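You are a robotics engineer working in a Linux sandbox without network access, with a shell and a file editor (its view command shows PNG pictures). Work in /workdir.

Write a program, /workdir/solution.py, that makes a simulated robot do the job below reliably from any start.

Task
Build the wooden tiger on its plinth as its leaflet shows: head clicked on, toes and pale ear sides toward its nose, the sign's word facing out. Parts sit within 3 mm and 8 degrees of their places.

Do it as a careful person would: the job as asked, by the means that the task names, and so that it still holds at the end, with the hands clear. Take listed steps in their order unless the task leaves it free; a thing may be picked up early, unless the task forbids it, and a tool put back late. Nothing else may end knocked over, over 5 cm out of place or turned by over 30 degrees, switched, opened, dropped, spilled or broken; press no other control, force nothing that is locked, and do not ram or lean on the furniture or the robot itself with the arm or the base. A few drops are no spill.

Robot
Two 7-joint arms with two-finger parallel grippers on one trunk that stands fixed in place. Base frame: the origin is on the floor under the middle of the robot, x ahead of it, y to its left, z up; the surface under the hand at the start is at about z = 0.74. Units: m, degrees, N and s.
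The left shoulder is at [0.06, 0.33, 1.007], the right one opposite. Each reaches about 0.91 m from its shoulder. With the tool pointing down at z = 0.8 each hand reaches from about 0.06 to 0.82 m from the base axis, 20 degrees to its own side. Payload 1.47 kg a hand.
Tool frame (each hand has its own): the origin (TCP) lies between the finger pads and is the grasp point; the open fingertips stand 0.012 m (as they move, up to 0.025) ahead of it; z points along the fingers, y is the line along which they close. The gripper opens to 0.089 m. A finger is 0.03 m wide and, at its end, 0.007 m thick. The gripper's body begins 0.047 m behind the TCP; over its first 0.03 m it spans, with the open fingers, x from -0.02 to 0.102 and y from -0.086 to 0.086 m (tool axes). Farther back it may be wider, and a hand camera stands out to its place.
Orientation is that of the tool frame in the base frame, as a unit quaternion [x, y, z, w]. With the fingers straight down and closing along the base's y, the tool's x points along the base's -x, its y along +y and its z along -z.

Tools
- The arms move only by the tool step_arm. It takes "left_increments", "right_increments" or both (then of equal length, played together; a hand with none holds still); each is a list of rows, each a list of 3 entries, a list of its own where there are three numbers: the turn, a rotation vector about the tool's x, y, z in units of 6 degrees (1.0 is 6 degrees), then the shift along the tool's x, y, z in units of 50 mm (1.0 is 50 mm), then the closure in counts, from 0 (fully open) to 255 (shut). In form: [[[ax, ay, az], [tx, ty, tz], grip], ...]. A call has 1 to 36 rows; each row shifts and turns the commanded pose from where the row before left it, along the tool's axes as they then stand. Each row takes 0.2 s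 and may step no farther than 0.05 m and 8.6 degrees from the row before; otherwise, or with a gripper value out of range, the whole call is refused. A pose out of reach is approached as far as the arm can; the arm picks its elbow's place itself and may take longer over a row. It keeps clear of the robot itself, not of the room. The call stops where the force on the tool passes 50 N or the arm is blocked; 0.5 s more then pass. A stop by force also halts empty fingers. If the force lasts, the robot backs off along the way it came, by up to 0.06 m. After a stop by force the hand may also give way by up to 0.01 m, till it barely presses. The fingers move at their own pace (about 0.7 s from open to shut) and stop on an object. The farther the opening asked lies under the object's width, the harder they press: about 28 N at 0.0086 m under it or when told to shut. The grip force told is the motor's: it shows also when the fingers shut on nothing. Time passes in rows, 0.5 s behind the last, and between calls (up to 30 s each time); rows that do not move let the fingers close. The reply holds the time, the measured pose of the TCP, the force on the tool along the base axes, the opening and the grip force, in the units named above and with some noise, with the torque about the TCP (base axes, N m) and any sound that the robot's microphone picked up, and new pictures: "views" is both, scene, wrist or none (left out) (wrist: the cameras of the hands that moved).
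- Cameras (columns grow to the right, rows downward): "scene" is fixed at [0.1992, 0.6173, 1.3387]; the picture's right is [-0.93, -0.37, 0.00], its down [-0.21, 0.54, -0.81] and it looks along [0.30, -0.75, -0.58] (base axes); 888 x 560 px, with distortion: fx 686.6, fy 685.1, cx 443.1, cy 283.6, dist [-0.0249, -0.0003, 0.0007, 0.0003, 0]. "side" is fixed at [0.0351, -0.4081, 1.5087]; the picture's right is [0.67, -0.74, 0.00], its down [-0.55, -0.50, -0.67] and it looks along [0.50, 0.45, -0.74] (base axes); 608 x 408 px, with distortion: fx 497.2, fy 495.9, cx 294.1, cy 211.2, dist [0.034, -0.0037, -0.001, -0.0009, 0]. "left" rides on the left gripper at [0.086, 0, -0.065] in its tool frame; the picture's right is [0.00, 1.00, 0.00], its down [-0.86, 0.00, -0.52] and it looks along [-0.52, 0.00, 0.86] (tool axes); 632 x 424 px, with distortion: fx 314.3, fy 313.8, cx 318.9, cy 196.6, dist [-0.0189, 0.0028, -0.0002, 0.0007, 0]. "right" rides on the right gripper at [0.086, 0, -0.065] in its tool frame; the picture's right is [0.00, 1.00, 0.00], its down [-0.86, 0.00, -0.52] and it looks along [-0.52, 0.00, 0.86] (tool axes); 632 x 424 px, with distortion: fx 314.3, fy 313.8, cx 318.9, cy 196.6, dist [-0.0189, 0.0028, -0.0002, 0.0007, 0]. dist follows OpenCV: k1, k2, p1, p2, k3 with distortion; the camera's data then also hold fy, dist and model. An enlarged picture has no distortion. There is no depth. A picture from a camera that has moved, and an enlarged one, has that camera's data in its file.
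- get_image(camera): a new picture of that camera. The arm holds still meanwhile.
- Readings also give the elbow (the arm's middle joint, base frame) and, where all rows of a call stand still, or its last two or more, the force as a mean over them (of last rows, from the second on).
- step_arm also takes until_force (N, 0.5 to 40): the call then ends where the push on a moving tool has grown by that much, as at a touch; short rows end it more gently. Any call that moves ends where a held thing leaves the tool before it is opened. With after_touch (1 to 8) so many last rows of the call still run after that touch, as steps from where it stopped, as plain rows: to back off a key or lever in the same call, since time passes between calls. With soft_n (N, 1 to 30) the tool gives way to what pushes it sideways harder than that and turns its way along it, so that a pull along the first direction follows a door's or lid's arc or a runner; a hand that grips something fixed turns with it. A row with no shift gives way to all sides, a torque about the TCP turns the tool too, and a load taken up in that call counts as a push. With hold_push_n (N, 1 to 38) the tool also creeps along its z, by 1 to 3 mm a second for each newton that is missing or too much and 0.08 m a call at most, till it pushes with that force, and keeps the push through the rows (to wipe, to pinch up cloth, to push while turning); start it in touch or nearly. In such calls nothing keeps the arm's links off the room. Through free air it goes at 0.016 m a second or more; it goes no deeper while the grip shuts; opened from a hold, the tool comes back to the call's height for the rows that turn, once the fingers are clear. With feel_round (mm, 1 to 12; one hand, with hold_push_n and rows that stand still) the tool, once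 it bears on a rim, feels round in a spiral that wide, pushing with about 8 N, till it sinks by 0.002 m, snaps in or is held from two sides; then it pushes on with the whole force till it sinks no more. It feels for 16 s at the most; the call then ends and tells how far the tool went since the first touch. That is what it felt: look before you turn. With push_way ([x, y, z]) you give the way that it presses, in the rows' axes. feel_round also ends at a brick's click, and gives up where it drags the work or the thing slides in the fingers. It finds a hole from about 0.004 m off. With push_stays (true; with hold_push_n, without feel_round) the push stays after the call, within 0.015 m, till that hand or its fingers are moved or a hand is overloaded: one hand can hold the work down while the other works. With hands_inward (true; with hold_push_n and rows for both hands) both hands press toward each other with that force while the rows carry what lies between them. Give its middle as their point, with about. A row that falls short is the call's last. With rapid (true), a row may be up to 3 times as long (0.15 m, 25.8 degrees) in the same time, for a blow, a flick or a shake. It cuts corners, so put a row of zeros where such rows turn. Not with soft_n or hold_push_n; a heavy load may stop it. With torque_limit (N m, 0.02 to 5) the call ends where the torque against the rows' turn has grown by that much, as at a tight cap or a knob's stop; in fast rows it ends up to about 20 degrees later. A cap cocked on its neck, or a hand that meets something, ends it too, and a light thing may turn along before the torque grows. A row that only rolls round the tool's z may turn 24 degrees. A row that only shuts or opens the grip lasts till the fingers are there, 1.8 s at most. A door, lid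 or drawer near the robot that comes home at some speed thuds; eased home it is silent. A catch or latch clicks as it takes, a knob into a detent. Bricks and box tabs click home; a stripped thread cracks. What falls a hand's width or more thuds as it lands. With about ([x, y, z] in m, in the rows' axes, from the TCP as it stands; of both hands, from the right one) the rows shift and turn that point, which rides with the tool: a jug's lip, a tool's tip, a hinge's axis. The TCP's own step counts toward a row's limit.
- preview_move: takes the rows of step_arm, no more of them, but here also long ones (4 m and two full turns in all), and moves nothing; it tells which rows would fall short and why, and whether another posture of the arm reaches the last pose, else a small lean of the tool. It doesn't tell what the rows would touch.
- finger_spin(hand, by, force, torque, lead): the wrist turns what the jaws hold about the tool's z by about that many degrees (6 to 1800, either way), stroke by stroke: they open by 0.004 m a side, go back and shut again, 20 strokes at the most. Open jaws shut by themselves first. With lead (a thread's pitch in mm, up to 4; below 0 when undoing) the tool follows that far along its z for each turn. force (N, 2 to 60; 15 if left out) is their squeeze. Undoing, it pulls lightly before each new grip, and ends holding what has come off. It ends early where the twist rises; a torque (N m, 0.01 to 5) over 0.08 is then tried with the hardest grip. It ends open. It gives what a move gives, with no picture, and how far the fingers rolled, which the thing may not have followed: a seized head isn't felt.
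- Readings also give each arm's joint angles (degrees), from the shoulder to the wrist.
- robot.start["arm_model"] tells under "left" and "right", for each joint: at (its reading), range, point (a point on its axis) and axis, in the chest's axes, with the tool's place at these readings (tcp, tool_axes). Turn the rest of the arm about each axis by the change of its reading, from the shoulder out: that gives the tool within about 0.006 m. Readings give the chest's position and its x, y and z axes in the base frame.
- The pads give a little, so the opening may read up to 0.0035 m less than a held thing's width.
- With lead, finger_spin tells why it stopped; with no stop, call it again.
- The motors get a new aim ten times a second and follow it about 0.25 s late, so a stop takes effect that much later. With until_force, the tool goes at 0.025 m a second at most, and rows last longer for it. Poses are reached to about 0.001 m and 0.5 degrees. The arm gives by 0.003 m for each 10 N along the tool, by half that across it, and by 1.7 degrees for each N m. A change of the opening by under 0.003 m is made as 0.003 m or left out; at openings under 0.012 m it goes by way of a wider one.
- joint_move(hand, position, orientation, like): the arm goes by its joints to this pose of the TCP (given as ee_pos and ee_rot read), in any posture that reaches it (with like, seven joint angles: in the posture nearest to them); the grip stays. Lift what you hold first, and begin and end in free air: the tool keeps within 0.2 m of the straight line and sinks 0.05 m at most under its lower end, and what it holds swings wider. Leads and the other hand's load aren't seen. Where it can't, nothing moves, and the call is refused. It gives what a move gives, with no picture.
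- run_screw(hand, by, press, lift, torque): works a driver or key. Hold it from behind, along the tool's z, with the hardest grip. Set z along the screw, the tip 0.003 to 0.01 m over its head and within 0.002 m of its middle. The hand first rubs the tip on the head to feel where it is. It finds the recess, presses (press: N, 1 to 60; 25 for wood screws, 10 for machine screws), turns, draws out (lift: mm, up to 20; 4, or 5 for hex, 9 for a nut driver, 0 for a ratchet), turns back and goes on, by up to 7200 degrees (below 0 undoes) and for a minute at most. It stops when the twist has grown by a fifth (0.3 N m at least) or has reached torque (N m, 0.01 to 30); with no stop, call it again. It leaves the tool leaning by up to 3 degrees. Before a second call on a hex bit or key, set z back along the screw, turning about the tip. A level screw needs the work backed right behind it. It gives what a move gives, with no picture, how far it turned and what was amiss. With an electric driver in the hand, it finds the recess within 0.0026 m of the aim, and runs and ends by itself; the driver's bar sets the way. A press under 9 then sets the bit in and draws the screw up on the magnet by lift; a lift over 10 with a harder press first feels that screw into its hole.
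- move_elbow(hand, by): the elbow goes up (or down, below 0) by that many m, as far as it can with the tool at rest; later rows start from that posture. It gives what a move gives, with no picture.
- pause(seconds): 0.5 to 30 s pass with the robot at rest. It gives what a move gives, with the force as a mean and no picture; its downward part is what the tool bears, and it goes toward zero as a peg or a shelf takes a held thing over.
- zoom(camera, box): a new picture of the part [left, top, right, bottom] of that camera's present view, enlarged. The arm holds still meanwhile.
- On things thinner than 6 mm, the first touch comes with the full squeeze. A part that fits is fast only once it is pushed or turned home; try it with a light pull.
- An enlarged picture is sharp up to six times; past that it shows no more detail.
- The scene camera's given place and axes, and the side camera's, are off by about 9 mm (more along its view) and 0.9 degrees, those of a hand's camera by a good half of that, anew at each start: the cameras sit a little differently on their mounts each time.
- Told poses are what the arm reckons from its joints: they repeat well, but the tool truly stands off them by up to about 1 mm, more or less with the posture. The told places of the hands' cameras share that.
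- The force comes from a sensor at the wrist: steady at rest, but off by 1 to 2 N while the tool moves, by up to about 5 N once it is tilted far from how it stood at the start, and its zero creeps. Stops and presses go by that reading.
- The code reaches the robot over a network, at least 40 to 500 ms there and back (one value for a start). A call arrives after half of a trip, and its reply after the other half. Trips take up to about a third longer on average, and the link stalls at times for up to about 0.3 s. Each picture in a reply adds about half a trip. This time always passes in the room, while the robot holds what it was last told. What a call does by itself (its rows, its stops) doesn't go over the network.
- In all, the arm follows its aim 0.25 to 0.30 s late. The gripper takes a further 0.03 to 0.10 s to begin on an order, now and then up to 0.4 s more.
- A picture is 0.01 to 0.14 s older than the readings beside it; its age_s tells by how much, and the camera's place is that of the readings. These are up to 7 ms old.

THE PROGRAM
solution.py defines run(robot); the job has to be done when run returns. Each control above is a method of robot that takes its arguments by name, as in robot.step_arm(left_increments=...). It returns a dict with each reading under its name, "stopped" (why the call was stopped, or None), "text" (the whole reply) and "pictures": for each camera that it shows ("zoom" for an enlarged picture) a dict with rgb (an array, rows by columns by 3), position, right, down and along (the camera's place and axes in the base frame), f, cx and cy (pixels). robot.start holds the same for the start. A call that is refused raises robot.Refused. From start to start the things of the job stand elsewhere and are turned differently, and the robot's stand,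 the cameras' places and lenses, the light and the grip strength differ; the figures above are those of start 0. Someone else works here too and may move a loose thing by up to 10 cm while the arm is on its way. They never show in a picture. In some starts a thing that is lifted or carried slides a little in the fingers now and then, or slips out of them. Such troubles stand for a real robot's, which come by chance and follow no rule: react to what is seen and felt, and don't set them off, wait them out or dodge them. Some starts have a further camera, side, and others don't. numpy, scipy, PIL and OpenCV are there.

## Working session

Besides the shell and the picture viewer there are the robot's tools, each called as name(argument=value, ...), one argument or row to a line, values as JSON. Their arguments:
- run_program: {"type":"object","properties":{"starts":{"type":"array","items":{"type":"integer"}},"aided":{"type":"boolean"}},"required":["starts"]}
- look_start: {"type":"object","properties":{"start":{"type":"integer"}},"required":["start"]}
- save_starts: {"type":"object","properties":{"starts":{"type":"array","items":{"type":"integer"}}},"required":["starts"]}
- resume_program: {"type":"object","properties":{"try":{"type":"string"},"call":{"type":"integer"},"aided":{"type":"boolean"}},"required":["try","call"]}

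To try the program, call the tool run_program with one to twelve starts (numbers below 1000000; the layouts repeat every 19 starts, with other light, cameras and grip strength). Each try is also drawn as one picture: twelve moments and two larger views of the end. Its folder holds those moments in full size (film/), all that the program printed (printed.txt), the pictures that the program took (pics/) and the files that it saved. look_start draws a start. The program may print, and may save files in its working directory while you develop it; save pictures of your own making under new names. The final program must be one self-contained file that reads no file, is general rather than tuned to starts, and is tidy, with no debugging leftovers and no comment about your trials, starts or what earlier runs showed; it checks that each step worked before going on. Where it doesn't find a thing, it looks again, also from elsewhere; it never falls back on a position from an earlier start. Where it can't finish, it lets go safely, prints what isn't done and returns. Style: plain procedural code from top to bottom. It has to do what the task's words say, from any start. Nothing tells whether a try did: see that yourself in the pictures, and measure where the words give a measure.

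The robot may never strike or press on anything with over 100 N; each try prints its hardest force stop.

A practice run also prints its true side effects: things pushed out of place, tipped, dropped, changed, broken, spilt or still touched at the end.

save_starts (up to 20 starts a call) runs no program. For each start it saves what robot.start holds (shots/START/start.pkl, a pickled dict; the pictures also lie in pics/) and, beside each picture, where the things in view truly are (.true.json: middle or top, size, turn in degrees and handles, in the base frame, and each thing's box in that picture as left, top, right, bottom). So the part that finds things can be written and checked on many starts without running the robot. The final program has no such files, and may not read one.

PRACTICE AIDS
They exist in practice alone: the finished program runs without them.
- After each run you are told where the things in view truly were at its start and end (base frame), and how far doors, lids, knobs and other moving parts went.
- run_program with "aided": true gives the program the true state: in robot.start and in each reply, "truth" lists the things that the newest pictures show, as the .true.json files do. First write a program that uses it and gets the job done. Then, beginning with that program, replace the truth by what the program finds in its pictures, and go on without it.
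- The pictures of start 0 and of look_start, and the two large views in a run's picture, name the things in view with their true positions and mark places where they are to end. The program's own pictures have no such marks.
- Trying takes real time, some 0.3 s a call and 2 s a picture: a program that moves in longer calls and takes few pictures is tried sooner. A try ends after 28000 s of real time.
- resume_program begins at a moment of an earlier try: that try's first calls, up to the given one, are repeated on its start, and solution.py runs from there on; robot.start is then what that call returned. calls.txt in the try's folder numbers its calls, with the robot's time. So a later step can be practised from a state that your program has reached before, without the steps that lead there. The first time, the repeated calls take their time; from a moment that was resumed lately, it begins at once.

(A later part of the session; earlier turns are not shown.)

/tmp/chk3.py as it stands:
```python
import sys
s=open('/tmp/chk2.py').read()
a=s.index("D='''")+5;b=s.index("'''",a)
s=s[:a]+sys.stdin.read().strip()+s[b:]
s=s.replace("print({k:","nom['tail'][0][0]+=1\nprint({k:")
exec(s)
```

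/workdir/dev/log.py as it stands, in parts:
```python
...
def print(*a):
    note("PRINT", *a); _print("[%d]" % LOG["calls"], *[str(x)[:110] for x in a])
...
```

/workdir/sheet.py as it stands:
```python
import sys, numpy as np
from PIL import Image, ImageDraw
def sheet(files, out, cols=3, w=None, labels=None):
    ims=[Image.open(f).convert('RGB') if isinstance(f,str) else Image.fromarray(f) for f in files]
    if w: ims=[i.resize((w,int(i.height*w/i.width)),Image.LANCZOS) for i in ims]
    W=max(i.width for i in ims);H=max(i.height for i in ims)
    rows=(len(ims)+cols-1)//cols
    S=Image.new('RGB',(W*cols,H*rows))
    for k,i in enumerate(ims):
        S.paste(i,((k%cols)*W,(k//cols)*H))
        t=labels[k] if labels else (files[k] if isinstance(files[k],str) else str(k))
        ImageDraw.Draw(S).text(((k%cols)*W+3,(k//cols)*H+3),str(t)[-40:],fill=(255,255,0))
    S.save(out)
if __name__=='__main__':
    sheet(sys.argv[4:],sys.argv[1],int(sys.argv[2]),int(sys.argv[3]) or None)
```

run_program(
  starts=[188,189,190,191,192,193],
)

```text
start 188: the program ran to its end; ended at 767 s after 443 calls; force stops 0; side effects: none; picture: runs/044_start188/film.png
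truly, at the start (base frame, m): tiger plinth middle [0.495, 0.06, 0.751], turned -90.0 degrees; front leg middle [0.465, 0.218, 0.774], turned -179.0 degrees; front leg middle [0.635, 0.11, 0.774], turned -110.0 degrees; hind leg middle [0.353, 0.195, 0.774], turned -76.0 degrees; hind leg middle [0.349, 0.119, 0.774], turned 6.0 degrees; tiger body middle [0.604, 0.264, 0.779], turned 77.0 degrees; neck ruff middle [0.423, -0.201, 0.747], turned 63.0 degrees; tiger ear middle [0.625, -0.133, 0.763], turned -84.0 degrees; tiger ear middle [0.63, -0.183, 0.763], turned -84.0 degrees; tiger tail middle [0.62, -0.013, 0.747], turned -119.0 degrees; name sign middle [0.578, -0.193, 0.761], turned -84.0 degrees; tiger head middle [0.38, 0.038, 0.763], turned -115.0 degrees; leaf sprig middle [0.425, -0.34, 0.795], turned -90.0 degrees; leaf sprig middle [0.485, -0.34, 0.795], turned -90.0 degrees; short rose stem middle [0.545, -0.34, 0.812], turned -90.0 degrees; long rose stem middle [0.605, -0.339, 0.832], turned -90.0 degrees
truly, at the end (base frame, m): tiger plinth middle [0.495, 0.06, 0.751], turned -90.0 degrees; front leg middle [0.528, 0.116, 0.788], turned -90.0 degrees; front leg middle [0.493, 0.116, 0.788], turned -91.0 degrees; hind leg middle [0.493, 0.019, 0.788], turned -89.0 degrees; hind leg middle [0.528, 0.018, 0.788], turned -90.0 degrees; tiger body middle [0.51, 0.06, 0.851], turned -90.0 degrees; neck ruff middle [0.511, 0.108, 0.871], turned 112.0 degrees; tiger ear middle [0.526, 0.104, 0.931], turned -91.0 degrees; tiger ear middle [0.495, 0.104, 0.931], turned -91.0 degrees; tiger tail middle [0.51, -0.005, 0.896], turned -91.0 degrees; name sign middle [0.456, 0.06, 0.771], turned -90.0 degrees; tiger head middle [0.51, 0.115, 0.902],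 turned -90.0 degrees; leaf sprig middle [0.425, -0.34, 0.795], turned -90.0 degrees; leaf sprig middle [0.485, -0.4, 0.795], turned -90.0 degrees; moss block middle [0.385, -0.59, 0.758], turned -90.0 degrees; leaf sprig middle [0.485, -0.34, 0.795], turned -90.0 degrees
Taking stock, since the fingers met something on their way to the ruff.
The tiger is built.

start 189: the program ran to its end; ended at 712 s after 447 calls; force stops 0; side effects: none; picture: runs/044_start189/film.png
truly, at the start (base frame, m): tiger plinth middle [0.363, 0.079, 0.751], turned -58.0 degrees; front leg middle [0.505, 0.035, 0.774], turned 37.0 degrees; front leg middle [0.548, 0.341, 0.774], turned 142.0 degrees; hind leg middle [0.506, 0.179, 0.774], turned 125.0 degrees; hind leg middle [0.508, 0.242, 0.774], turned 158.0 degrees; tiger body middle [0.582, 0.091, 0.779], turned 101.0 degrees; neck ruff middle [0.383, -0.168, 0.747], turned 146.0 degrees; tiger ear middle [0.552, -0.136, 0.763], turned -103.0 degrees; tiger ear middle [0.541, -0.185, 0.763], turned -103.0 degrees; tiger tail middle [0.54, -0.042, 0.748], turned 89.0 degrees; name sign middle [0.488, -0.178, 0.761], turned -103.0 degrees; tiger head middle [0.37, -0.261, 0.763], turned 99.0 degrees; long rose stem middle [0.555, -0.338, 0.832], turned -90.0 degrees; short rose stem middle [0.495, -0.34, 0.812], turned -90.0 degrees; leaf sprig middle [0.435, -0.34, 0.795], turned -90.0 degrees; leaf sprig middle [0.375, -0.34, 0.795], turned -90.0 degrees
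truly, at the end (base frame, m): tiger plinth middle [0.363, 0.079, 0.751], turned -58.0 degrees; front leg middle [0.36, 0.145, 0.788], turned -58.0 degrees; front leg middle [0.331, 0.126, 0.788], turned -58.0 degrees; hind leg middle [0.384, 0.044, 0.788], turned -57.0 degrees; hind leg middle [0.412, 0.063, 0.788], turned -58.0 degrees; tiger body middle [0.376, 0.089, 0.851], turned -58.0 degrees; neck ruff middle [0.35, 0.129, 0.871], turned -104.0 degrees; tiger ear middle [0.34, 0.118, 0.931], turned -56.0 degrees; tiger ear middle [0.366, 0.134, 0.931], turned -56.0 degrees; tiger tail middle [0.411, 0.035, 0.896], turned -58.0 degrees; name sign middle [0.33, 0.058, 0.771], turned -58.0 degrees; tiger head middle [0.347, 0.135, 0.902], turned -57.0 degrees; leaf sprig middle [0.375, -0.34, 0.795], turned -90.0 degrees; leaf sprig middle [0.435, -0.4, 0.795], turned -90.0 degrees; moss block middle [0.335, -0.59, 0.758], turned -90.0 degrees; leaf sprig middle [0.435, -0.34, 0.795], turned -90.0 degrees
truly, parts that move: light switch rocker turns from -7 (shut) to 7 (open) degrees: 7 at the start, 7 to 7 on the way, 7 at the end
The tiger is built.

start 190: the program ran to its end; ended at 787 s after 426 calls; force stops 0; side effects: none; picture: runs/044_start190/film.png
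truly, at the start (base frame, m): tiger plinth middle [0.551, 0.07, 0.751], turned -178.0 degrees; front leg middle [0.665, -0.043, 0.774], turned -51.0 degrees; front leg middle [0.397, 0.057, 0.774], turned 2.0 degrees; hind leg middle [0.596, 0.196, 0.774], turned -33.0 degrees; hind leg middle [0.525, 0.191, 0.774], turned -106.0 degrees; tiger body middle [0.413, 0.214, 0.779], turned -14.0 degrees; neck ruff middle [0.578, -0.079, 0.747], turned -157.0 degrees; tiger ear middle [0.599, -0.173, 0.763], turned -75.0 degrees; tiger ear middle [0.612, -0.221, 0.763], turned -75.0 degrees; tiger tail middle [0.42, -0.274, 0.748], turned -44.0 degrees; name sign middle [0.562, -0.24, 0.761], turned -75.0 degrees; tiger head middle [0.442, -0.109, 0.763], turned 151.0 degrees; leaf sprig middle [0.425, -0.39, 0.795], turned -90.0 degrees; leaf sprig middle [0.485, -0.39, 0.795], turned -90.0 degrees; short rose stem middle [0.545, -0.39, 0.812], turned -90.0 degrees; long rose stem middle [0.606, -0.388, 0.832], turned -90.0 degrees
truly, at the end (base frame, m): tiger plinth middle [0.552, 0.069, 0.751], turned -178.0 degrees; front leg middle [0.608, 0.073, 0.788], turned -178.0 degrees; front leg middle [0.609, 0.039, 0.788], turned -178.0 degrees; hind leg middle [0.511, 0.069, 0.788], turned -177.0 degrees; hind leg middle [0.513, 0.035, 0.788], turned -178.0 degrees; tiger body middle [0.554, 0.054, 0.851], turned -178.0 degrees; neck ruff middle [0.602, 0.055, 0.871], turned -164.0 degrees; tiger ear middle [0.598, 0.071, 0.931], turned -178.0 degrees; tiger ear middle [0.598, 0.04, 0.931], turned -177.0 degrees; tiger tail middle [0.489, 0.051, 0.896], turned -178.0 degrees; name sign middle [0.55, 0.11, 0.771], turned -177.0 degrees; tiger head middle [0.609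, 0.056, 0.902], turned -178.0 degrees; leaf sprig middle [0.425, -0.39, 0.795], turned -90.0 degrees; leaf sprig middle [0.485, -0.45, 0.795], turned -90.0 degrees; leaf sprig middle [0.485, -0.39, 0.795], turned -90.0 degrees; moss block middle [0.385, -0.64, 0.758], turned -90.0 degrees
truly, parts that move: light switch rocker turns from -7 (shut) to 7 (open) degrees: 7 at the start, 7 to 7 on the way, 7 at the end
The tiger is built.

start 191: the program ran to its end; ended at 814 s after 450 calls; force stops 0; side effects: none; picture: runs/044_start191/film.png
truly, at the start (base frame, m): tiger plinth middle [0.408, 0.161, 0.751], turned -91.0 degrees; front leg middle [0.544, 0.434, 0.774], turned -105.0 degrees; front leg middle [0.302, 0.246, 0.774], turned -134.0 degrees; hind leg middle [0.524, 0.157, 0.774], turned -159.0 degrees; hind leg middle [0.309, 0.347, 0.774], turned -139.0 degrees; tiger body middle [0.442, 0.358, 0.779], turned -126.0 degrees; neck ruff middle [0.545, 0.051, 0.747], turned 14.0 degrees; tiger ear middle [0.452, -0.02, 0.763], turned -87.0 degrees; tiger ear middle [0.455, -0.07, 0.763], turned -87.0 degrees; tiger tail middle [0.334, -0.117, 0.747], turned 174.0 degrees; name sign middle [0.403, -0.078, 0.761], turned -87.0 degrees; tiger head middle [0.255, 0.011, 0.763], turned 16.0 degrees; long rose stem middle [0.505, -0.238, 0.832], turned -90.0 degrees; short rose stem middle [0.445, -0.24, 0.812], turned -90.0 degrees; leaf sprig middle [0.385, -0.24, 0.795], turned -90.0 degrees; parts stand middle [0.431, -0.076, 0.748], turned -87.0 degrees
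truly, at the end (base frame, m): tiger plinth middle [0.408, 0.161, 0.751], turned -91.0 degrees; front leg middle [0.442, 0.217, 0.788], turned -91.0 degrees; front leg middle [0.407, 0.217, 0.788], turned -91.0 degrees; hind leg middle [0.441, 0.12, 0.788], turned -91.0 degrees; hind leg middle [0.406, 0.121, 0.788], turned -91.0 degrees; tiger body middle [0.424, 0.161, 0.851], turned -91.0 degrees; neck ruff middle [0.425, 0.208, 0.871], turned -177.0 degrees; tiger ear middle [0.441, 0.205, 0.931], turned -90.0 degrees; tiger ear middle [0.41, 0.206, 0.931], turned -90.0 degrees; tiger tail middle [0.424, 0.097, 0.896], turned -90.0 degrees; name sign middle [0.369, 0.162, 0.771], turned -90.0 degrees; tiger head middle [0.425, 0.216, 0.902], turned -90.0 degrees; moss block middle [0.285, -0.49, 0.758], turned -90.0 degrees; leaf sprig middle [0.385, -0.3, 0.795], turned -90.0 degrees; long planter middle [0.41, -0.49, 0.771], turned -90.0 degrees; short rose stem middle [0.445, -0.3, 0.812], turned -90.0 degrees
Taking stock, since the ruff slipped out of the fingers.
The tiger is built.

start 192: the program ran to its end; ended at 760 s after 434 calls; force stops 0; side effects: none; picture: runs/044_start192/film.png
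truly, at the start (base frame, m): tiger plinth middle [0.555, 0.077, 0.751], turned 173.0 degrees; front leg middle [0.359, 0.111, 0.774], turned -32.0 degrees; front leg middle [0.372, 0.227, 0.774], turned 92.0 degrees; hind leg middle [0.499, 0.245, 0.774], turned 177.0 degrees; hind leg middle [0.491, 0.321, 0.774], turned 53.0 degrees; tiger body middle [0.602, 0.288, 0.779], turned -117.0 degrees; neck ruff middle [0.699, -0.224, 0.747], turned -154.0 degrees; tiger ear middle [0.59, -0.1, 0.763], turned -90.0 degrees; tiger ear middle [0.59, -0.15, 0.763], turned -90.0 degrees; tiger tail middle [0.644, -0.054, 0.748], turned 129.0 degrees; name sign middle [0.537, -0.155, 0.761], turned -90.0 degrees; tiger head middle [0.445, -0.066, 0.763], turned 58.0 degrees; leaf sprig middle [0.425, -0.34, 0.795], turned -90.0 degrees; leaf sprig middle [0.485, -0.34, 0.795], turned -90.0 degrees; short rose stem middle [0.545, -0.34, 0.812], turned -90.0 degrees; parts stand middle [0.565, -0.155, 0.748], turned -90.0 degrees
truly, at the end (base frame, m): tiger plinth middle [0.555, 0.077, 0.751], turned 173.0 degrees; front leg middle [0.607, 0.038, 0.788], turned 173.0 degrees; front leg middle [0.611, 0.071, 0.788], turned 173.0 degrees; hind leg middle [0.515, 0.084, 0.788], turned 173.0 degrees; hind leg middle [0.511, 0.049, 0.788], turned 173.0 degrees; tiger body middle [0.554, 0.061, 0.851], turned 173.0 degrees; neck ruff middle [0.603, 0.055, 0.871], turned 37.0 degrees; tiger ear middle [0.596, 0.04, 0.931], turned 174.0 degrees; tiger ear middle [0.6, 0.07, 0.931], turned 173.0 degrees; tiger tail middle [0.49, 0.069, 0.896], turned 173.0 degrees; name sign middle [0.56, 0.116, 0.771], turned 173.0 degrees; tiger head middle [0.609, 0.054, 0.902], turned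 173.0 degrees; leaf sprig middle [0.425, -0.34, 0.795], turned -90.0 degrees; leaf sprig middle [0.485, -0.4, 0.795], turned -90.0 degrees; moss block middle [0.385, -0.59, 0.758], turned -90.0 degrees; leaf sprig middle [0.485, -0.34, 0.795], turned -90.0 degrees
truly, parts that move: light switch rocker turns from -7 (shut) to 7 (open) degrees: 7 at the start, 7 to 7 on the way, 7 at the end
The tiger is built.

start 193: the program ran to its end; ended at 761 s after 394 calls; force stops 0; side effects: none; picture: runs/044_start193/film.png
truly, at the start (base frame, m): tiger plinth middle [0.389, 0.003, 0.751], turned -87.0 degrees; front leg middle [0.349, 0.153, 0.774], turned -153.0 degrees; front leg middle [0.426, 0.198, 0.774], turned 143.0 degrees; hind leg middle [0.286, 0.025, 0.774], turned -172.0 degrees; hind leg middle [0.435, 0.268, 0.774], turned 23.0 degrees; tiger body middle [0.561, 0.168, 0.779], turned 80.0 degrees; neck ruff middle [0.545, -0.063, 0.747], turned 138.0 degrees; tiger ear middle [0.516, -0.166, 0.763], turned -73.0 degrees; tiger ear middle [0.53, -0.214, 0.763], turned -73.0 degrees; tiger tail middle [0.527, 0.04, 0.747], turned -50.0 degrees; name sign middle [0.481, -0.234, 0.761], turned -73.0 degrees; tiger head middle [0.318, -0.258, 0.763], turned -73.0 degrees; long rose stem middle [0.506, -0.388, 0.832], turned -90.0 degrees; leaf sprig middle [0.385, -0.39, 0.795], turned -90.0 degrees; short rose stem middle [0.445, -0.39, 0.812], turned -90.0 degrees; leaf sprig middle [0.325, -0.39, 0.795], turned -90.0 degrees
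truly, at the end (base frame, m): tiger plinth middle [0.389, 0.003, 0.751], turned -87.0 degrees; front leg middle [0.385, 0.059, 0.788], turned -88.0 degrees; front leg middle [0.419, 0.061, 0.788], turned -87.0 degrees; hind leg middle [0.389, -0.038, 0.788], turned -87.0 degrees; hind leg middle [0.423, -0.036, 0.788], turned -88.0 degrees; tiger body middle [0.405, 0.005, 0.851], turned -88.0 degrees; neck ruff middle [0.403, 0.052, 0.871], turned 24.0 degrees; tiger ear middle [0.419, 0.049, 0.931], turned -87.0 degrees; tiger ear middle [0.388, 0.048, 0.931], turned -88.0 degrees; tiger tail middle [0.408, -0.06, 0.896], turned -88.0 degrees; name sign middle [0.349, 0.001, 0.771], turned -88.0 degrees; tiger head middle [0.403, 0.06, 0.902], turned -87.0 degrees; leaf sprig middle [0.325, -0.39, 0.795], turned -90.0 degrees; leaf sprig middle [0.385, -0.45, 0.795], turned -90.0 degrees; leaf sprig middle [0.385, -0.39, 0.795], turned -90.0 degrees; short rose stem middle [0.445, -0.45, 0.812], turned -90.0 degrees
truly, parts that move: light switch rocker turns from -7 (shut) to 7 (open) degrees: 7 at the start, 7 to 7 on the way, 7 at the end
The tiger is built.
```

```bash
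cd /workdir; export OMP_NUM_THREADS=1 OPENBLAS_NUM_THREADS=1; python /tmp/chk3.py <<'EOF'
188 495 60 -90 528 116 -90 493 116 -91 493 19 -89 528 18 -90 510 60 -90 511 108 0 526 104 -91 495 104 -91 510 -5 -91 456 60 -90 510 115 -90
189 363 79 -58 360 145 -58 331 126 -58 384 44 -57 412 63 -58 376 89 -58 350 129 0 340 118 -56 366 134 -56 411 35 -58 330 58 -58 347 135 -57
190 552 69 -178 608 73 -178 609 39 -178 511 69 -177 513 35 -178 554 54 -178 602 55 0 598 71 -178 598 40 -177 489 51 -178 550 110 -177 609 56 -178
191 408 161 -91 442 217 -91 407 217 -91 441 120 -91 406 121 -91 424 161 -91 425 208 0 441 205 -90 410 206 -90 424 97 -90 369 162 -90 425 216 -90
192 555 77 173 607 38 173 611 71 173 515 84 173 511 49 173 554 61 173 603 55 0 596 40 174 600 70 173 490 69 173 560 116 173 609 54 173
193 389 3 -87 385 59 -88 419 61 -87 389 -38 -87 423 -36 -88 405 5 -88 403 52 0 419 49 -87 388 48 -88 408 -60 -88 349 1 -88 403 60 -87
EOF
cmp solution.py runs/044_start188/solution.py && echo same; ls runs/044_start188/pics | grep -c png; grep -n "" runs/044_start188/calls.txt | sed -n 185,260p | awk '{printf "%s %s %s | ", $1,$2,$4} END{print ""}'; cat runs/044_start188/printed.txt
```

```text
{'front leg': [[-56.3, 32.0], [-56.3, -2.1]], 'hind leg': [[41.0, 32.0], [41.0, -2.1]], 'body': [[-0.4, 15.0]], 'ruff': [[-48.4, 15.0]], 'head': [[-55.9, 15.0]], 'ear': [[-44.4, 30.5], [-44.4, -0.5]], 'tail': [[63.9, 15.0]], 'sign': [[0.0, -41.0]]}
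[[0.4, 0.0], [0.9, 0.0], [1.1, -0.0]] 188 max 2.0 mm (sign), 1 deg
[[-1.2, 1.3], [-0.1, 1.1], [-1.2, 2.4]] 189 max 2.7 mm (tail), 2 deg
[[-1.1, 0.1], [-0.6, -0.0], [-0.3, 0.8]] 190 max 1.6 mm (ear), 1 deg
[[0.1, 1.0], [0.6, 1.0], [-0.2, 2.1]] 191 max 2.1 mm (tail), 1 deg
[[-0.6, 1.0], [-0.5, 1.2], [-0.4, 0.9]] 192 max 2.2 mm (ear), 1 deg
[[-0.8, 1.1], [-0.3, 2.0], [-0.0, 0.7]] 193 max 2.0 mm (head), 1 deg
front leg [-0.1  0.5] [0.4 0.5]
hind leg [-0.3  0.7] [0.6 0.6]
body [-0.5  0.7] [0.6 0.5]
ruff [-0.4  1. ] [1.  0.3]
ear [-0.5  1.2] [0.6 0.7]
tail [-0.2  1.1] [0.7 0.8]
sign [0.  1.4] [0.3 0.7]
head [0.  0.9] [0.6 0.7]
same
133
185:185 317.4 joint_move | 186:186 318.6 step_arm | 187:187 318.7 zoom | 188:188 319.7 step_arm | 189:189 322.5 step_arm | 190:190 323.3 step_arm | 191:191 324.8 step_arm | 192:192 326.2 step_arm | 193:193 328.4 joint_move | 194:194 329.4 step_arm | 195:195 333.1 joint_move | 196:196 333.2 get_image | 197:197 337.0 joint_move | 198:198 337.1 get_image | 199:199 338.9 joint_move | 200:200 338.9 get_image | 201:201 341.4 joint_move | 202:202 341.5 get_image | 203:203 344.8 joint_move | 204:204 346.1 step_arm | 205:205 349.6 joint_move | 206:206 349.7 get_image | 207:207 353.4 joint_move | 208:208 353.5 get_image | 209:209 355.5 joint_move | 210:210 355.6 get_image | 211:211 358.1 joint_move | 212:212 358.2 get_image | 213:213 367.5 joint_move | 214:214 367.6 zoom | 215:215 371.3 joint_move | 216:216 371.4 zoom | 217:217 374.0 joint_move | 218:218 374.1 zoom | 219:219 379.3 joint_move | 220:220 379.4 zoom | 221:221 382.5 joint_move | 222:222 382.6 zoom | 223:223 383.1 zoom | 224:224 383.7 zoom | 225:225 386.7 joint_move | 226:226 386.8 zoom | 227:227 389.8 joint_move | 228:228 389.9 zoom | 229:229 397.0 joint_move | 230:230 397.1 zoom | 231:231 409.5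 joint_move | 232:232 409.6 zoom | 233:233 436.3 step_arm | 234:234 438.3 joint_move | 235:235 439.3 step_arm | 236:236 442.0 joint_move | 237:237 443.7 joint_move | 238:238 443.8 zoom | 239:239 445.6 step_arm | 240:240 448.0 step_arm | 241:241 448.1 zoom | 242:242 452.3 step_arm | 243:243 454.1 step_arm | 244:244 455.3 step_arm | 245:245 459.0 step_arm | 246:246 459.9 step_arm | 247:247 461.9 joint_move | 248:248 462.0 zoom | 249:249 462.4 zoom | 250:250 463.8 joint_move | 251:251 464.8 step_arm | 252:252 464.9 zoom | 253:253 466.3 zoom | 254:254 468.1 step_arm | 255:255 475.4 step_arm | 256:256 477.5 step_arm | 257:257 478.5 step_arm | 258:258 479.9 step_arm | 259:259 480.0 zoom | 260:260 481.6 step_arm | 
Taking stock, since the fingers met something on their way to the ruff.
The tiger is built.
```

View /workdir/runs/044_start188/film.png

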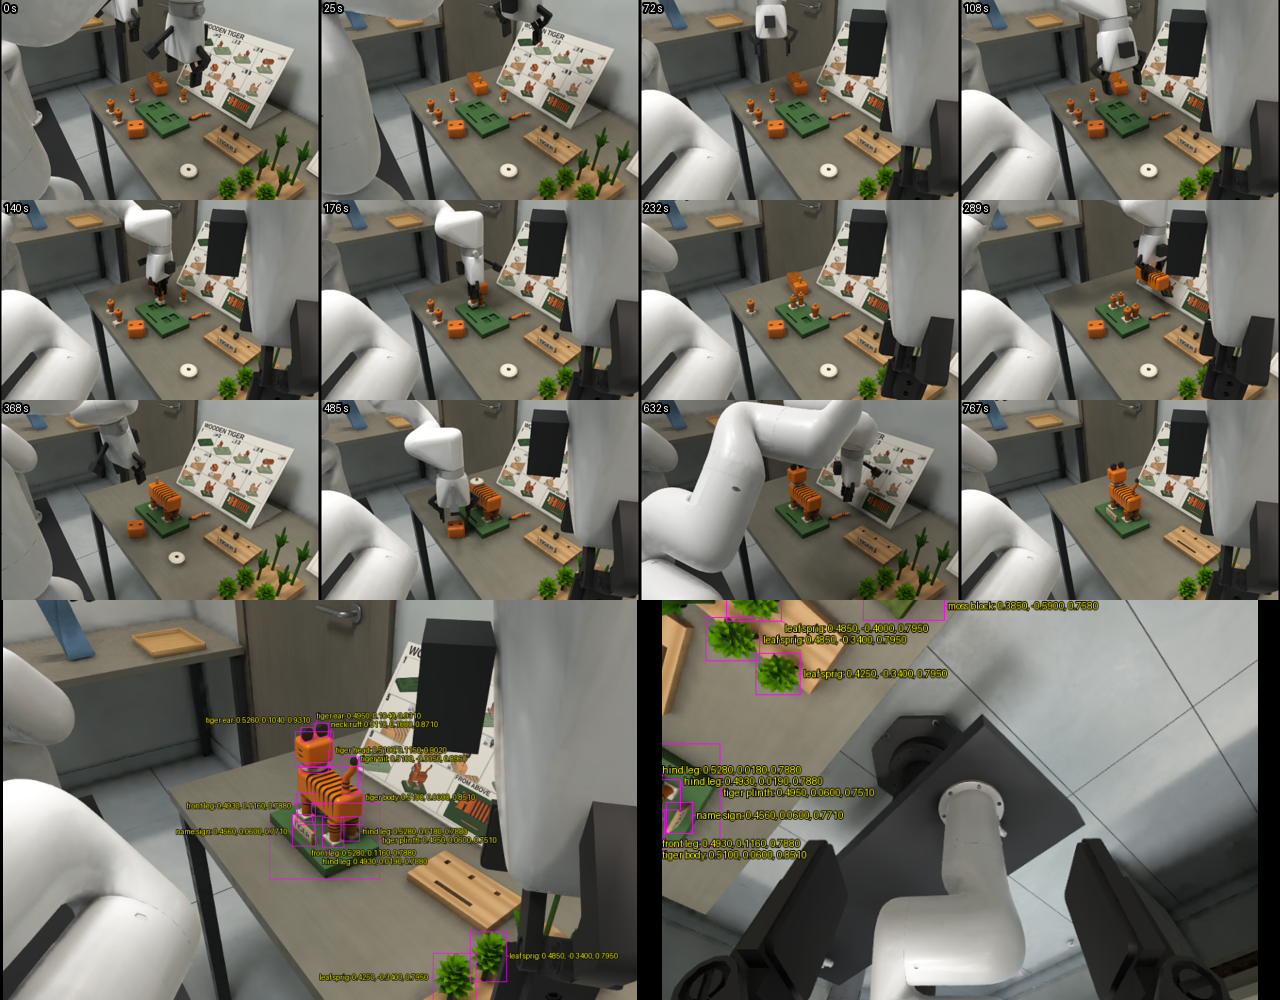

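```bash
cd /workdir; export OMP_NUM_THREADS=1; sed -n 172,192p runs/044_start188/calls.txt | tr '\n' '|'; echo; python - <<'EOF'
import glob,json,sys,numpy as np
from PIL import Image
sys.path.insert(0,'/workdir')
from sheet import sheet
calls=[l.split() for l in open('runs/044_start188/calls.txt')]
pc=[c for c in calls if c[-1] in('zoom','get_image')]
F=sorted(glob.glob('runs/044_start188/pics/*.png'))
F=[f for f in F if not f.split('/')[-1].startswith('000')]
print(len(pc),len(F))
k=[i for i,c in enumerate(pc) if c[0]=='187'][0]
sel=list(range(k-2,k+2))
sheet([np.array(Image.open(F[i]).convert('RGB')) for i in sel],'pics/a.png',2,560,[pc[i][0]+' '+pc[i][1] for i in sel])
EOF
```

```text
172 294.9 s zoom|173 297.0 s step_arm|174 297.9 s step_arm|175 298.7 s step_arm|176 299.5 s step_arm|177 304.1 s step_arm|178 306.1 s step_arm|179 307.2 s step_arm|180 308.6 s step_arm|181 308.7 s zoom|182 312.2 s joint_move|183 314.2 s joint_move|184 315.2 s step_arm|185 317.4 s joint_move|186 318.6 s step_arm|187 318.7 s zoom|188 319.7 s step_arm|189 322.5 s step_arm|190 323.3 s step_arm|191 324.8 s step_arm|192 326.2 s step_arm|
129 129
```

View /workdir/pics/a.png

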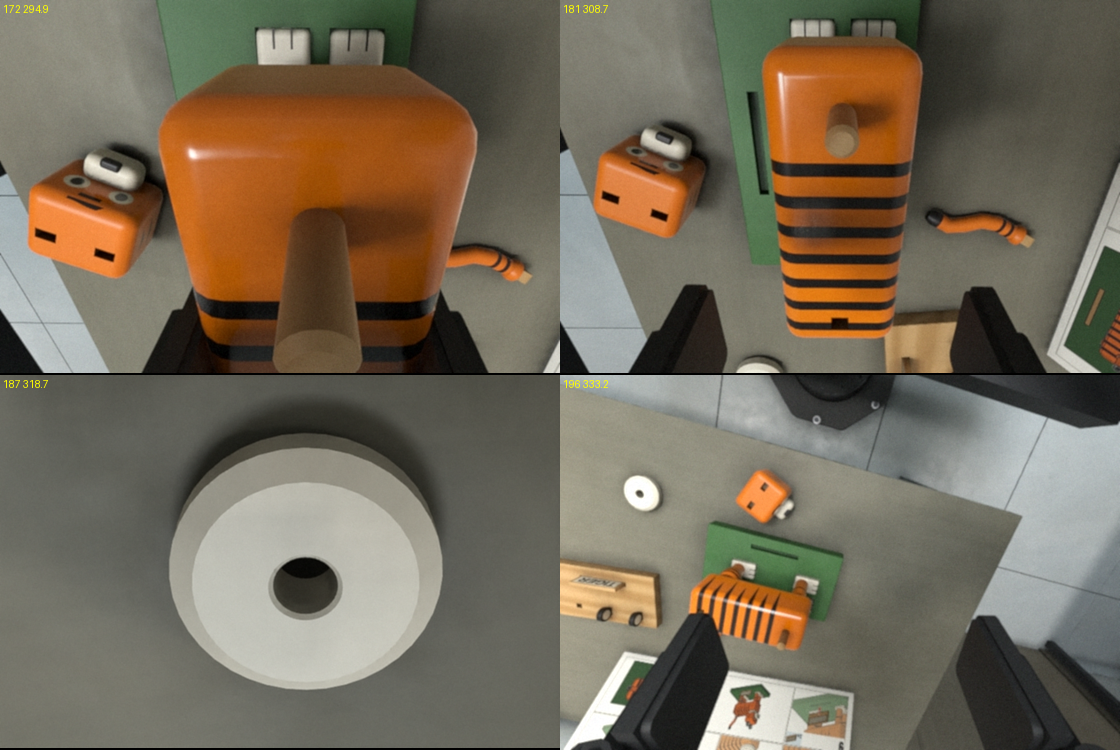

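run_program(
  starts=[194,195,197,198,199,200,201],
)

```text
start 194: the program ran to its end; ended at 725 s after 421 calls; force stops 0; side effects: none; picture: runs/045_start194/film.png
truly, at the start (base frame, m): tiger plinth middle [0.422, 0.103, 0.751], turned 92.0 degrees; front leg middle [0.345, 0.344, 0.774], turned 59.0 degrees; front leg middle [0.249, 0.344, 0.774], turned 158.0 degrees; hind leg middle [0.283, 0.265, 0.774], turned 169.0 degrees; hind leg middle [0.469, 0.28, 0.774], turned 141.0 degrees; tiger body middle [0.607, 0.292, 0.779], turned 127.0 degrees; neck ruff middle [0.272, -0.169, 0.747], turned -140.0 degrees; tiger ear middle [0.501, -0.06, 0.763], turned -88.0 degrees; tiger ear middle [0.503, -0.11, 0.763], turned -88.0 degrees; tiger tail middle [0.36, -0.053, 0.747], turned -95.0 degrees; name sign middle [0.45, -0.117, 0.761], turned -88.0 degrees; tiger head middle [0.277, 0.167, 0.763], turned -141.0 degrees; parts stand middle [0.478, -0.116, 0.748], turned -88.0 degrees; tiger leaflet middle [0.695, -0.034, 0.873], turned -92.0 degrees; long rose stem middle [0.505, -0.338, 0.832], turned -90.0 degrees; short rose stem middle [0.445, -0.34, 0.812], turned -90.0 degrees
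truly, at the end (base frame, m): tiger plinth middle [0.422, 0.103, 0.751], turned 92.0 degrees; front leg middle [0.392, 0.046, 0.788], turned 92.0 degrees; front leg middle [0.426, 0.048, 0.788], turned 92.0 degrees; hind leg middle [0.423, 0.145, 0.788], turned 92.0 degrees; hind leg middle [0.388, 0.143, 0.788], turned 92.0 degrees; tiger body middle [0.407, 0.102, 0.851], turned 93.0 degrees; neck ruff middle [0.41, 0.055, 0.871], turned -154.0 degrees; tiger ear middle [0.425, 0.059, 0.931], turned 92.0 degrees; tiger ear middle [0.394, 0.058, 0.931], turned 92.0 degrees; tiger tail middle [0.405, 0.166, 0.896], turned 93.0 degrees; name sign middle [0.461, 0.105, 0.771], turned 93.0 degrees; tiger head middle [0.41, 0.047, 0.902], turned 93.0 degrees; leaf sprig middle [0.385, -0.4, 0.795], turned -90.0 degrees; leaf sprig middle [0.325, -0.34, 0.795], turned -90.0 degrees; short rose stem middle [0.445, -0.4, 0.812], turned -90.0 degrees; leaf sprig middle [0.385, -0.34, 0.795], turned -90.0 degrees
truly, parts that move: light switch rocker turns from -7 (shut) to 7 (open) degrees: 7 at the start, 7 to 7 on the way, 7 at the end
The tiger is built.

start 195: the program ran to its end; ended at 881 s after 421 calls; force stops 0; side effects: none; picture: runs/045_start195/film.png
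truly, at the start (base frame, m): tiger plinth middle [0.422, 0.146, 0.751], turned -89.0 degrees; front leg middle [0.267, -0.003, 0.774], turned 178.0 degrees; front leg middle [0.293, 0.398, 0.774], turned -124.0 degrees; hind leg middle [0.389, 0.353, 0.774], turned -69.0 degrees; hind leg middle [0.293, 0.265, 0.774], turned -165.0 degrees; tiger body middle [0.494, 0.349, 0.779], turned 107.0 degrees; neck ruff middle [0.543, 0.157, 0.747], turned -2.0 degrees; tiger ear middle [0.477, -0.09, 0.763], turned -120.0 degrees; tiger ear middle [0.452, -0.133, 0.763], turned -120.0 degrees; tiger tail middle [0.546, 0.027, 0.747], turned 6.0 degrees; name sign middle [0.404, -0.111, 0.761], turned -120.0 degrees; tiger head middle [0.286, 0.165, 0.763], turned -99.0 degrees; parts stand middle [0.428, -0.125, 0.748], turned -120.0 degrees; long rose stem middle [0.505, -0.289, 0.832], turned -90.0 degrees; short rose stem middle [0.445, -0.29, 0.812], turned -90.0 degrees; tiger leaflet middle [0.699, 0.208, 0.873], turned -89.0 degrees
truly, at the end (base frame, m): tiger plinth middle [0.422, 0.147, 0.751], turned -89.0 degrees; front leg middle [0.455, 0.204, 0.788], turned -89.0 degrees; front leg middle [0.421, 0.203, 0.788], turned -89.0 degrees; hind leg middle [0.455, 0.106, 0.788], turned -90.0 degrees; hind leg middle [0.421, 0.106, 0.788], turned -90.0 degrees; tiger body middle [0.438, 0.147, 0.851], turned -90.0 degrees; neck ruff middle [0.437, 0.195, 0.871], turned -156.0 degrees; tiger ear middle [0.422, 0.191, 0.931], turned -89.0 degrees; tiger ear middle [0.453, 0.191, 0.931], turned -88.0 degrees; tiger tail middle [0.438, 0.083, 0.896], turned -90.0 degrees; name sign middle [0.383, 0.146, 0.771], turned -90.0 degrees; tiger head middle [0.438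, 0.202, 0.902], turned -89.0 degrees; leaf sprig middle [0.385, -0.35, 0.795], turned -90.0 degrees; moss block middle [0.285, -0.54, 0.758], turned -90.0 degrees; leaf sprig middle [0.325, -0.29, 0.795], turned -90.0 degrees; short rose stem middle [0.445, -0.35, 0.812], turned -90.0 degrees
The tiger is built.

start 197: the program ran to its end; ended at 3347 s after 702 calls; force stops 0; side effects: wt leg0 on the floor; picture: runs/045_start197/film.png
truly, at the start (base frame, m): tiger plinth middle [0.368, -0.071, 0.751], turned 86.0 degrees; front leg middle [0.443, 0.078, 0.774], turned 16.0 degrees; front leg middle [0.524, 0.128, 0.774], turned -147.0 degrees; hind leg middle [0.382, 0.252, 0.774], turned 6.0 degrees; hind leg middle [0.373, 0.138, 0.774], turned 162.0 degrees; tiger body middle [0.558, 0.254, 0.779], turned 152.0 degrees; neck ruff middle [0.348, -0.27, 0.747], turned 95.0 degrees; tiger ear middle [0.525, -0.113, 0.763], turned -80.0 degrees; tiger ear middle [0.534, -0.162, 0.763], turned -80.0 degrees; tiger tail middle [0.52, -0.27, 0.747], turned -85.0 degrees; name sign middle [0.483, -0.176, 0.761], turned -80.0 degrees; tiger head middle [0.493, -0.01, 0.763], turned -122.0 degrees; long rose stem middle [0.556, -0.388, 0.832], turned -90.0 degrees; short rose stem middle [0.495, -0.39, 0.812], turned -90.0 degrees; leaf sprig middle [0.435, -0.39, 0.795], turned -90.0 degrees; leaf sprig middle [0.375, -0.39, 0.795], turned -90.0 degrees
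truly, at the end (base frame, m): tiger plinth middle [0.368, -0.071, 0.751], turned 86.0 degrees; front leg middle [0.423, -0.438, 0.011], turned -84.0 degrees; front leg middle [0.332, -0.124, 0.788], turned 86.0 degrees; hind leg middle [0.382, 0.252, 0.774], turned 6.0 degrees; hind leg middle [0.373, 0.138, 0.774], turned 162.0 degrees; tiger body middle [0.558, 0.254, 0.779], turned 152.0 degrees; neck ruff middle [0.348, -0.27, 0.747], turned 95.0 degrees; tiger ear middle [0.525, -0.113, 0.763], turned -80.0 degrees; tiger ear middle [0.534, -0.162, 0.763], turned -80.0 degrees; tiger tail middle [0.52, -0.27, 0.747], turned -85.0 degrees; name sign middle [0.483, -0.176, 0.761], turned -80.0 degrees; tiger head middle [0.493, -0.01, 0.763], turned -122.0 degrees; leaf sprig middle [0.375, -0.39, 0.795], turned -90.0 degrees; leaf sprig middle [0.435, -0.45, 0.795], turned -90.0 degrees; leaf sprig middle [0.435, -0.39, 0.795], turned -90.0 degrees; short rose stem middle [0.495, -0.45, 0.812], turned -90.0 degrees
Taking stock, since the front leg slipped out of the fingers.
Taking stock, since the front leg slipped out of the fingers.
Not put on: front leg, hind leg, hind leg, body, ruff, head, ear, ear, tail, sign.

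start 198: the program ran to its end; ended at 968 s after 512 calls; force stops 0; side effects: none; picture: runs/045_start198/film.png
truly, at the start (base frame, m): tiger plinth middle [0.412, 0.13, 0.751], turned -84.0 degrees; front leg middle [0.37, 0.293, 0.774], turned 72.0 degrees; front leg middle [0.34, 0.407, 0.774], turned 169.0 degrees; hind leg middle [0.52, 0.086, 0.774], turned -136.0 degrees; hind leg middle [0.282, 0.102, 0.774], turned 136.0 degrees; tiger body middle [0.457, 0.374, 0.779], turned 1.0 degrees; neck ruff middle [0.326, -0.038, 0.747], turned 171.0 degrees; tiger ear middle [0.537, -0.092, 0.763], turned -102.0 degrees; tiger ear middle [0.527, -0.141, 0.763], turned -102.0 degrees; tiger tail middle [0.23, -0.027, 0.747], turned 129.0 degrees; name sign middle [0.474, -0.134, 0.761], turned -102.0 degrees; tiger head middle [0.304, -0.147, 0.763], turned -178.0 degrees; long rose stem middle [0.505, -0.288, 0.832], turned -90.0 degrees; short rose stem middle [0.445, -0.29, 0.812], turned -90.0 degrees; leaf sprig middle [0.385, -0.29, 0.795], turned -90.0 degrees; leaf sprig middle [0.325, -0.29, 0.795], turned -90.0 degrees
truly, at the end (base frame, m): tiger plinth middle [0.412, 0.13, 0.751], turned -84.0 degrees; front leg middle [0.439, 0.189, 0.788], turned -84.0 degrees; front leg middle [0.405, 0.185, 0.788], turned -84.0 degrees; hind leg middle [0.448, 0.092, 0.788], turned -84.0 degrees; hind leg middle [0.414, 0.088, 0.788], turned -84.0 degrees; tiger body middle [0.428, 0.131, 0.851], turned -84.0 degrees; neck ruff middle [0.424, 0.178, 0.871], turned 86.0 degrees; tiger ear middle [0.438, 0.176, 0.931], turned -84.0 degrees; tiger ear middle [0.408, 0.173, 0.931], turned -84.0 degrees; tiger tail middle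 [0.434, 0.066, 0.896], turned -85.0 degrees; name sign middle [0.372, 0.126, 0.771], turned -84.0 degrees; tiger head middle [0.422, 0.185, 0.902], turned -84.0 degrees; leaf sprig middle [0.385, -0.35, 0.795], turned -90.0 degrees; moss block middle [0.285, -0.54, 0.758], turned -90.0 degrees; leaf sprig middle [0.325, -0.29, 0.795], turned -90.0 degrees; short rose stem middle [0.445, -0.35, 0.812], turned -90.0 degrees
The tiger is built.

start 199: the program ran to its end; ended at 904 s after 485 calls; force stops 0; side effects: none; picture: runs/045_start199/film.png
truly, at the start (base frame, m): tiger plinth middle [0.438, 0.012, 0.751], turned -90.0 degrees; front leg middle [0.393, 0.175, 0.774], turned -105.0 degrees; front leg middle [0.333, 0.005, 0.774], turned -83.0 degrees; hind leg middle [0.3, 0.235, 0.774], turned -1.0 degrees; hind leg middle [0.54, 0.035, 0.774], turned -143.0 degrees; tiger body middle [0.482, 0.256, 0.779], turned -6.0 degrees; neck ruff middle [0.623, -0.203, 0.747], turned -86.0 degrees; tiger ear middle [0.521, -0.156, 0.763], turned -82.0 degrees; tiger ear middle [0.527, -0.206, 0.763], turned -82.0 degrees; tiger tail middle [0.548, -0.054, 0.748], turned -18.0 degrees; name sign middle [0.475, -0.218, 0.761], turned -82.0 degrees; tiger head middle [0.32, -0.088, 0.763], turned -76.0 degrees; long rose stem middle [0.556, -0.388, 0.832], turned -90.0 degrees; parts stand middle [0.503, -0.214, 0.748], turned -82.0 degrees; short rose stem middle [0.495, -0.39, 0.812], turned -90.0 degrees; leaf sprig middle [0.435, -0.39, 0.795], turned -90.0 degrees
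truly, at the end (base frame, m): tiger plinth middle [0.439, 0.013, 0.751], turned -90.0 degrees; front leg middle [0.437, 0.069, 0.788], turned -90.0 degrees; front leg middle [0.471, 0.069, 0.788], turned -90.0 degrees; hind leg middle [0.436, -0.028, 0.788], turned -90.0 degrees; hind leg middle [0.471, -0.028, 0.788], turned -90.0 degrees; tiger body middle [0.454, 0.014, 0.851], turned -90.0 degrees; neck ruff middle [0.455, 0.061, 0.871], turned -4.0 degrees; tiger ear middle [0.439, 0.057, 0.931], turned -88.0 degrees; tiger ear middle [0.47, 0.058, 0.931], turned -89.0 degrees; tiger tail middle [0.454, -0.051, 0.896], turned -91.0 degrees; name sign middle [0.399, 0.012, 0.771], turned -90.0 degrees; tiger head middle [0.454, 0.069, 0.902], turned -90.0 degrees; leaf sprig middle [0.375, -0.39, 0.795], turned -90.0 degrees; leaf sprig middle [0.435, -0.45, 0.795], turned -90.0 degrees; leaf sprig middle [0.435, -0.39, 0.795], turned -90.0 degrees; short rose stem middle [0.495, -0.39, 0.812], turned -90.0 degrees
truly, parts that move: light switch rocker turns from -7 (shut) to 7 (open) degrees: 7 at the start, 7 to 7 on the way, 7 at the end
Taking stock, since the ear slipped out of the fingers.
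Taking stock, since the ear does not sit in its place.
The tiger is built.

start 200: the program ran to its end; ended at 800 s after 388 calls; force stops 0; side effects: none; picture: runs/045_start200/film.png
truly, at the start (base frame, m): tiger plinth middle [0.531, 0.007, 0.751], turned 117.0 degrees; front leg middle [0.414, 0.25, 0.774], turned 123.0 degrees; front leg middle [0.34, -0.077, 0.774], turned 149.0 degrees; hind leg middle [0.36, 0.19, 0.774], turned -8.0 degrees; hind leg middle [0.332, 0.036, 0.774], turned 3.0 degrees; tiger body middle [0.54, 0.213, 0.779], turned 89.0 degrees; neck ruff middle [0.374, -0.179, 0.747], turned -23.0 degrees; tiger ear middle [0.537, -0.153, 0.763], turned -89.0 degrees; tiger ear middle [0.538, -0.203, 0.763], turned -89.0 degrees; tiger tail middle [0.642, -0.239, 0.747], turned -149.0 degrees; name sign middle [0.485, -0.209, 0.761], turned -89.0 degrees; tiger head middle [0.375, -0.273, 0.763], turned -38.0 degrees; long rose stem middle [0.556, -0.388, 0.832], turned -90.0 degrees; short rose stem middle [0.495, -0.39, 0.812], turned -90.0 degrees; leaf sprig middle [0.435, -0.39, 0.795], turned -90.0 degrees; long rose stem middle [0.556, -0.448, 0.832], turned -90.0 degrees
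truly, at the end (base frame, m): tiger plinth middle [0.531, 0.007, 0.751], turned 117.0 degrees; front leg middle [0.529, -0.057, 0.788], turned 117.0 degrees; front leg middle [0.559, -0.041, 0.788], turned 117.0 degrees; hind leg middle [0.515, 0.045, 0.788], turned 117.0 degrees; hind leg middle [0.484, 0.029, 0.788], turned 118.0 degrees; tiger body middle [0.519, 0.0, 0.851], turned 118.0 degrees; neck ruff middle [0.541, -0.041, 0.871], turned -23.0 degrees; tiger ear middle [0.526, -0.046, 0.931], turned 119.0 degrees; tiger ear middle [0.553, -0.031, 0.931], turned 119.0 degrees; tiger tail middle [0.489, 0.057, 0.896], turned 118.0 degrees; name sign middle [0.567, 0.026, 0.771], turned 118.0 degrees; tiger head middle [0.544, -0.048, 0.902], turned 118.0 degrees; leaf sprig middle [0.375, -0.39, 0.795], turned -90.0 degrees; leaf sprig middle [0.435, -0.45, 0.795], turned -90.0 degrees; leaf sprig middle [0.435, -0.39, 0.795], turned -90.0 degrees; short rose stem middle [0.495, -0.39, 0.812], turned -90.0 degrees
truly, parts that move: light switch rocker turns from -7 (shut) to 7 (open) degrees: 7 at the start, 7 to 7 on the way, 7 at the end
The tiger is built.

start 201: the program ran to its end; ended at 847 s after 474 calls; force stops 0; side effects: none; picture: runs/045_start201/film.png
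truly, at the start (base frame, m): tiger plinth middle [0.477, 0.067, 0.751], turned -159.0 degrees; front leg middle [0.368, 0.2, 0.774], turned 67.0 degrees; front leg middle [0.376, 0.288, 0.774], turned 61.0 degrees; hind leg middle [0.319, 0.172, 0.774], turned 89.0 degrees; hind leg middle [0.267, 0.325, 0.774], turned -50.0 degrees; tiger body middle [0.492, 0.296, 0.779], turned -57.0 degrees; neck ruff middle [0.28, 0.052, 0.747], turned -30.0 degrees; tiger ear middle [0.468, -0.085, 0.763], turned -89.0 degrees; tiger ear middle [0.469, -0.135, 0.763], turned -89.0 degrees; tiger tail middle [0.558, -0.153, 0.747], turned -130.0 degrees; name sign middle [0.416, -0.142, 0.761], turned -89.0 degrees; tiger head middle [0.282, -0.048, 0.763], turned 16.0 degrees; parts stand middle [0.444, -0.141, 0.748], turned -89.0 degrees; long rose stem middle [0.505, -0.338, 0.832], turned -90.0 degrees; short rose stem middle [0.445, -0.34, 0.812], turned -90.0 degrees; leaf sprig middle [0.385, -0.34, 0.795], turned -90.0 degrees
truly, at the end (base frame, m): tiger plinth middle [0.477, 0.068, 0.751], turned -159.0 degrees; front leg middle [0.541, 0.059, 0.788], turned -158.0 degrees; front leg middle [0.529, 0.091, 0.788], turned -159.0 degrees; hind leg middle [0.451, 0.022, 0.788], turned -159.0 degrees; hind leg middle [0.438, 0.054, 0.788], turned -158.0 degrees; tiger body middle [0.483, 0.054, 0.851], turned -158.0 degrees; neck ruff middle [0.527, 0.071, 0.871], turned 45.0 degrees; tiger ear middle [0.529, 0.056, 0.931], turned -158.0 degrees; tiger ear middle [0.518, 0.085, 0.931], turned -161.0 degrees; tiger tail middle [0.423, 0.03, 0.896], turned -159.0 degrees; name sign middle [0.462, 0.105, 0.771], turned -159.0 degrees; tiger head middle [0.534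, 0.075, 0.902], turned -158.0 degrees; leaf sprig middle [0.385, -0.4, 0.795], turned -90.0 degrees; leaf sprig middle [0.325, -0.34, 0.795], turned -90.0 degrees; short rose stem middle [0.445, -0.4, 0.812], turned -90.0 degrees; leaf sprig middle [0.385, -0.34, 0.795], turned -90.0 degrees
Taking stock, since the ruff slipped out of the fingers.
The tiger is built.
```

```bash
cd /workdir; grep -n "#" solution.py | cut -c1-160; echo; grep -n -i "print(\|truth\|open(\|trial\|debug\|sleep\|pickle" solution.py; python - <<'EOF'
import ast,re
s=open('/workdir/solution.py').read();t=ast.parse(s)
names=[n.name for n in t.body if isinstance(n,ast.FunctionDef)]
print('unused:',[n for n in names if len(re.findall(r'\b'+n+r'\b',s))<2 and n!='run'],'dupes:',{n for n in names if names.count(n)>1})
EOF
```

```text
20:# ---------------------------------------------------------------- poses
96:# ---------------------------------------------------------------- shapes
97:# A part is a list of coloured convex solids, given in mm. Its origin lies under
98:# its middle, z points up and the finished tiger looks along -x.
234:# The leaflet's steps: the part, what it goes onto, its place there (mm) and how far it sinks in (mm).
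336:# The gripper's body and flange, the box on its back, and the camera on its stalk.
348:# ---------------------------------------------------------------- fitting shapes to pictures
350:# Redness, greenness and darkness that each colour has against the bare table.
523:# ---------------------------------------------------------------- the arms
833:# ---------------------------------------------------------------- looking
835:GOOD_FIT, SURE_FIT = 0.6, 0.78  # shares of a shape's edges that a picture bears out
836:FRONT = {"ear": 0, "sign": 1}  # the axis against which a flat part faces
837:SIGHT = 0.29  # the usual distance of a close look
1079:# ---------------------------------------------------------------- finding the parts
1082:# Where the stand holds things upright.
1087:# Where the left hand looks over the table from: position, yaw and pitch. The right one mirrors it.
1118:        # An overexposed channel is judged by the next one, as all the parts' bright colours are warm or white.
1385:# ---------------------------------------------------------------- finding a part that has fallen
1387:BINS = 12  # directions into which edges are sorted
1560:# ---------------------------------------------------------------- choosing grasps
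1562:# Where the pads may pinch a part: the middle (mm), the lines along which they may close,
1563:# the width there (mm) and a cost for being second choice.
1582:STAND_OFF = 0.075  # how far from a grasp the hand stops to look
1795:# ---------------------------------------------------------------- handling
1931:# ---------------------------------------------------------------- building
1933:# Where to tap for a hole that is not quite at its measured place, in two rounds: close round it, then farther out.

2272:            print(f"At the end, {what}.")
2274:    print(f"Not put on: {', '.join(undone)}." if undone else "The tiger is built.")
2292:            print(f"Taking stock, since {what}.")
unused: [] dupes: set()
```

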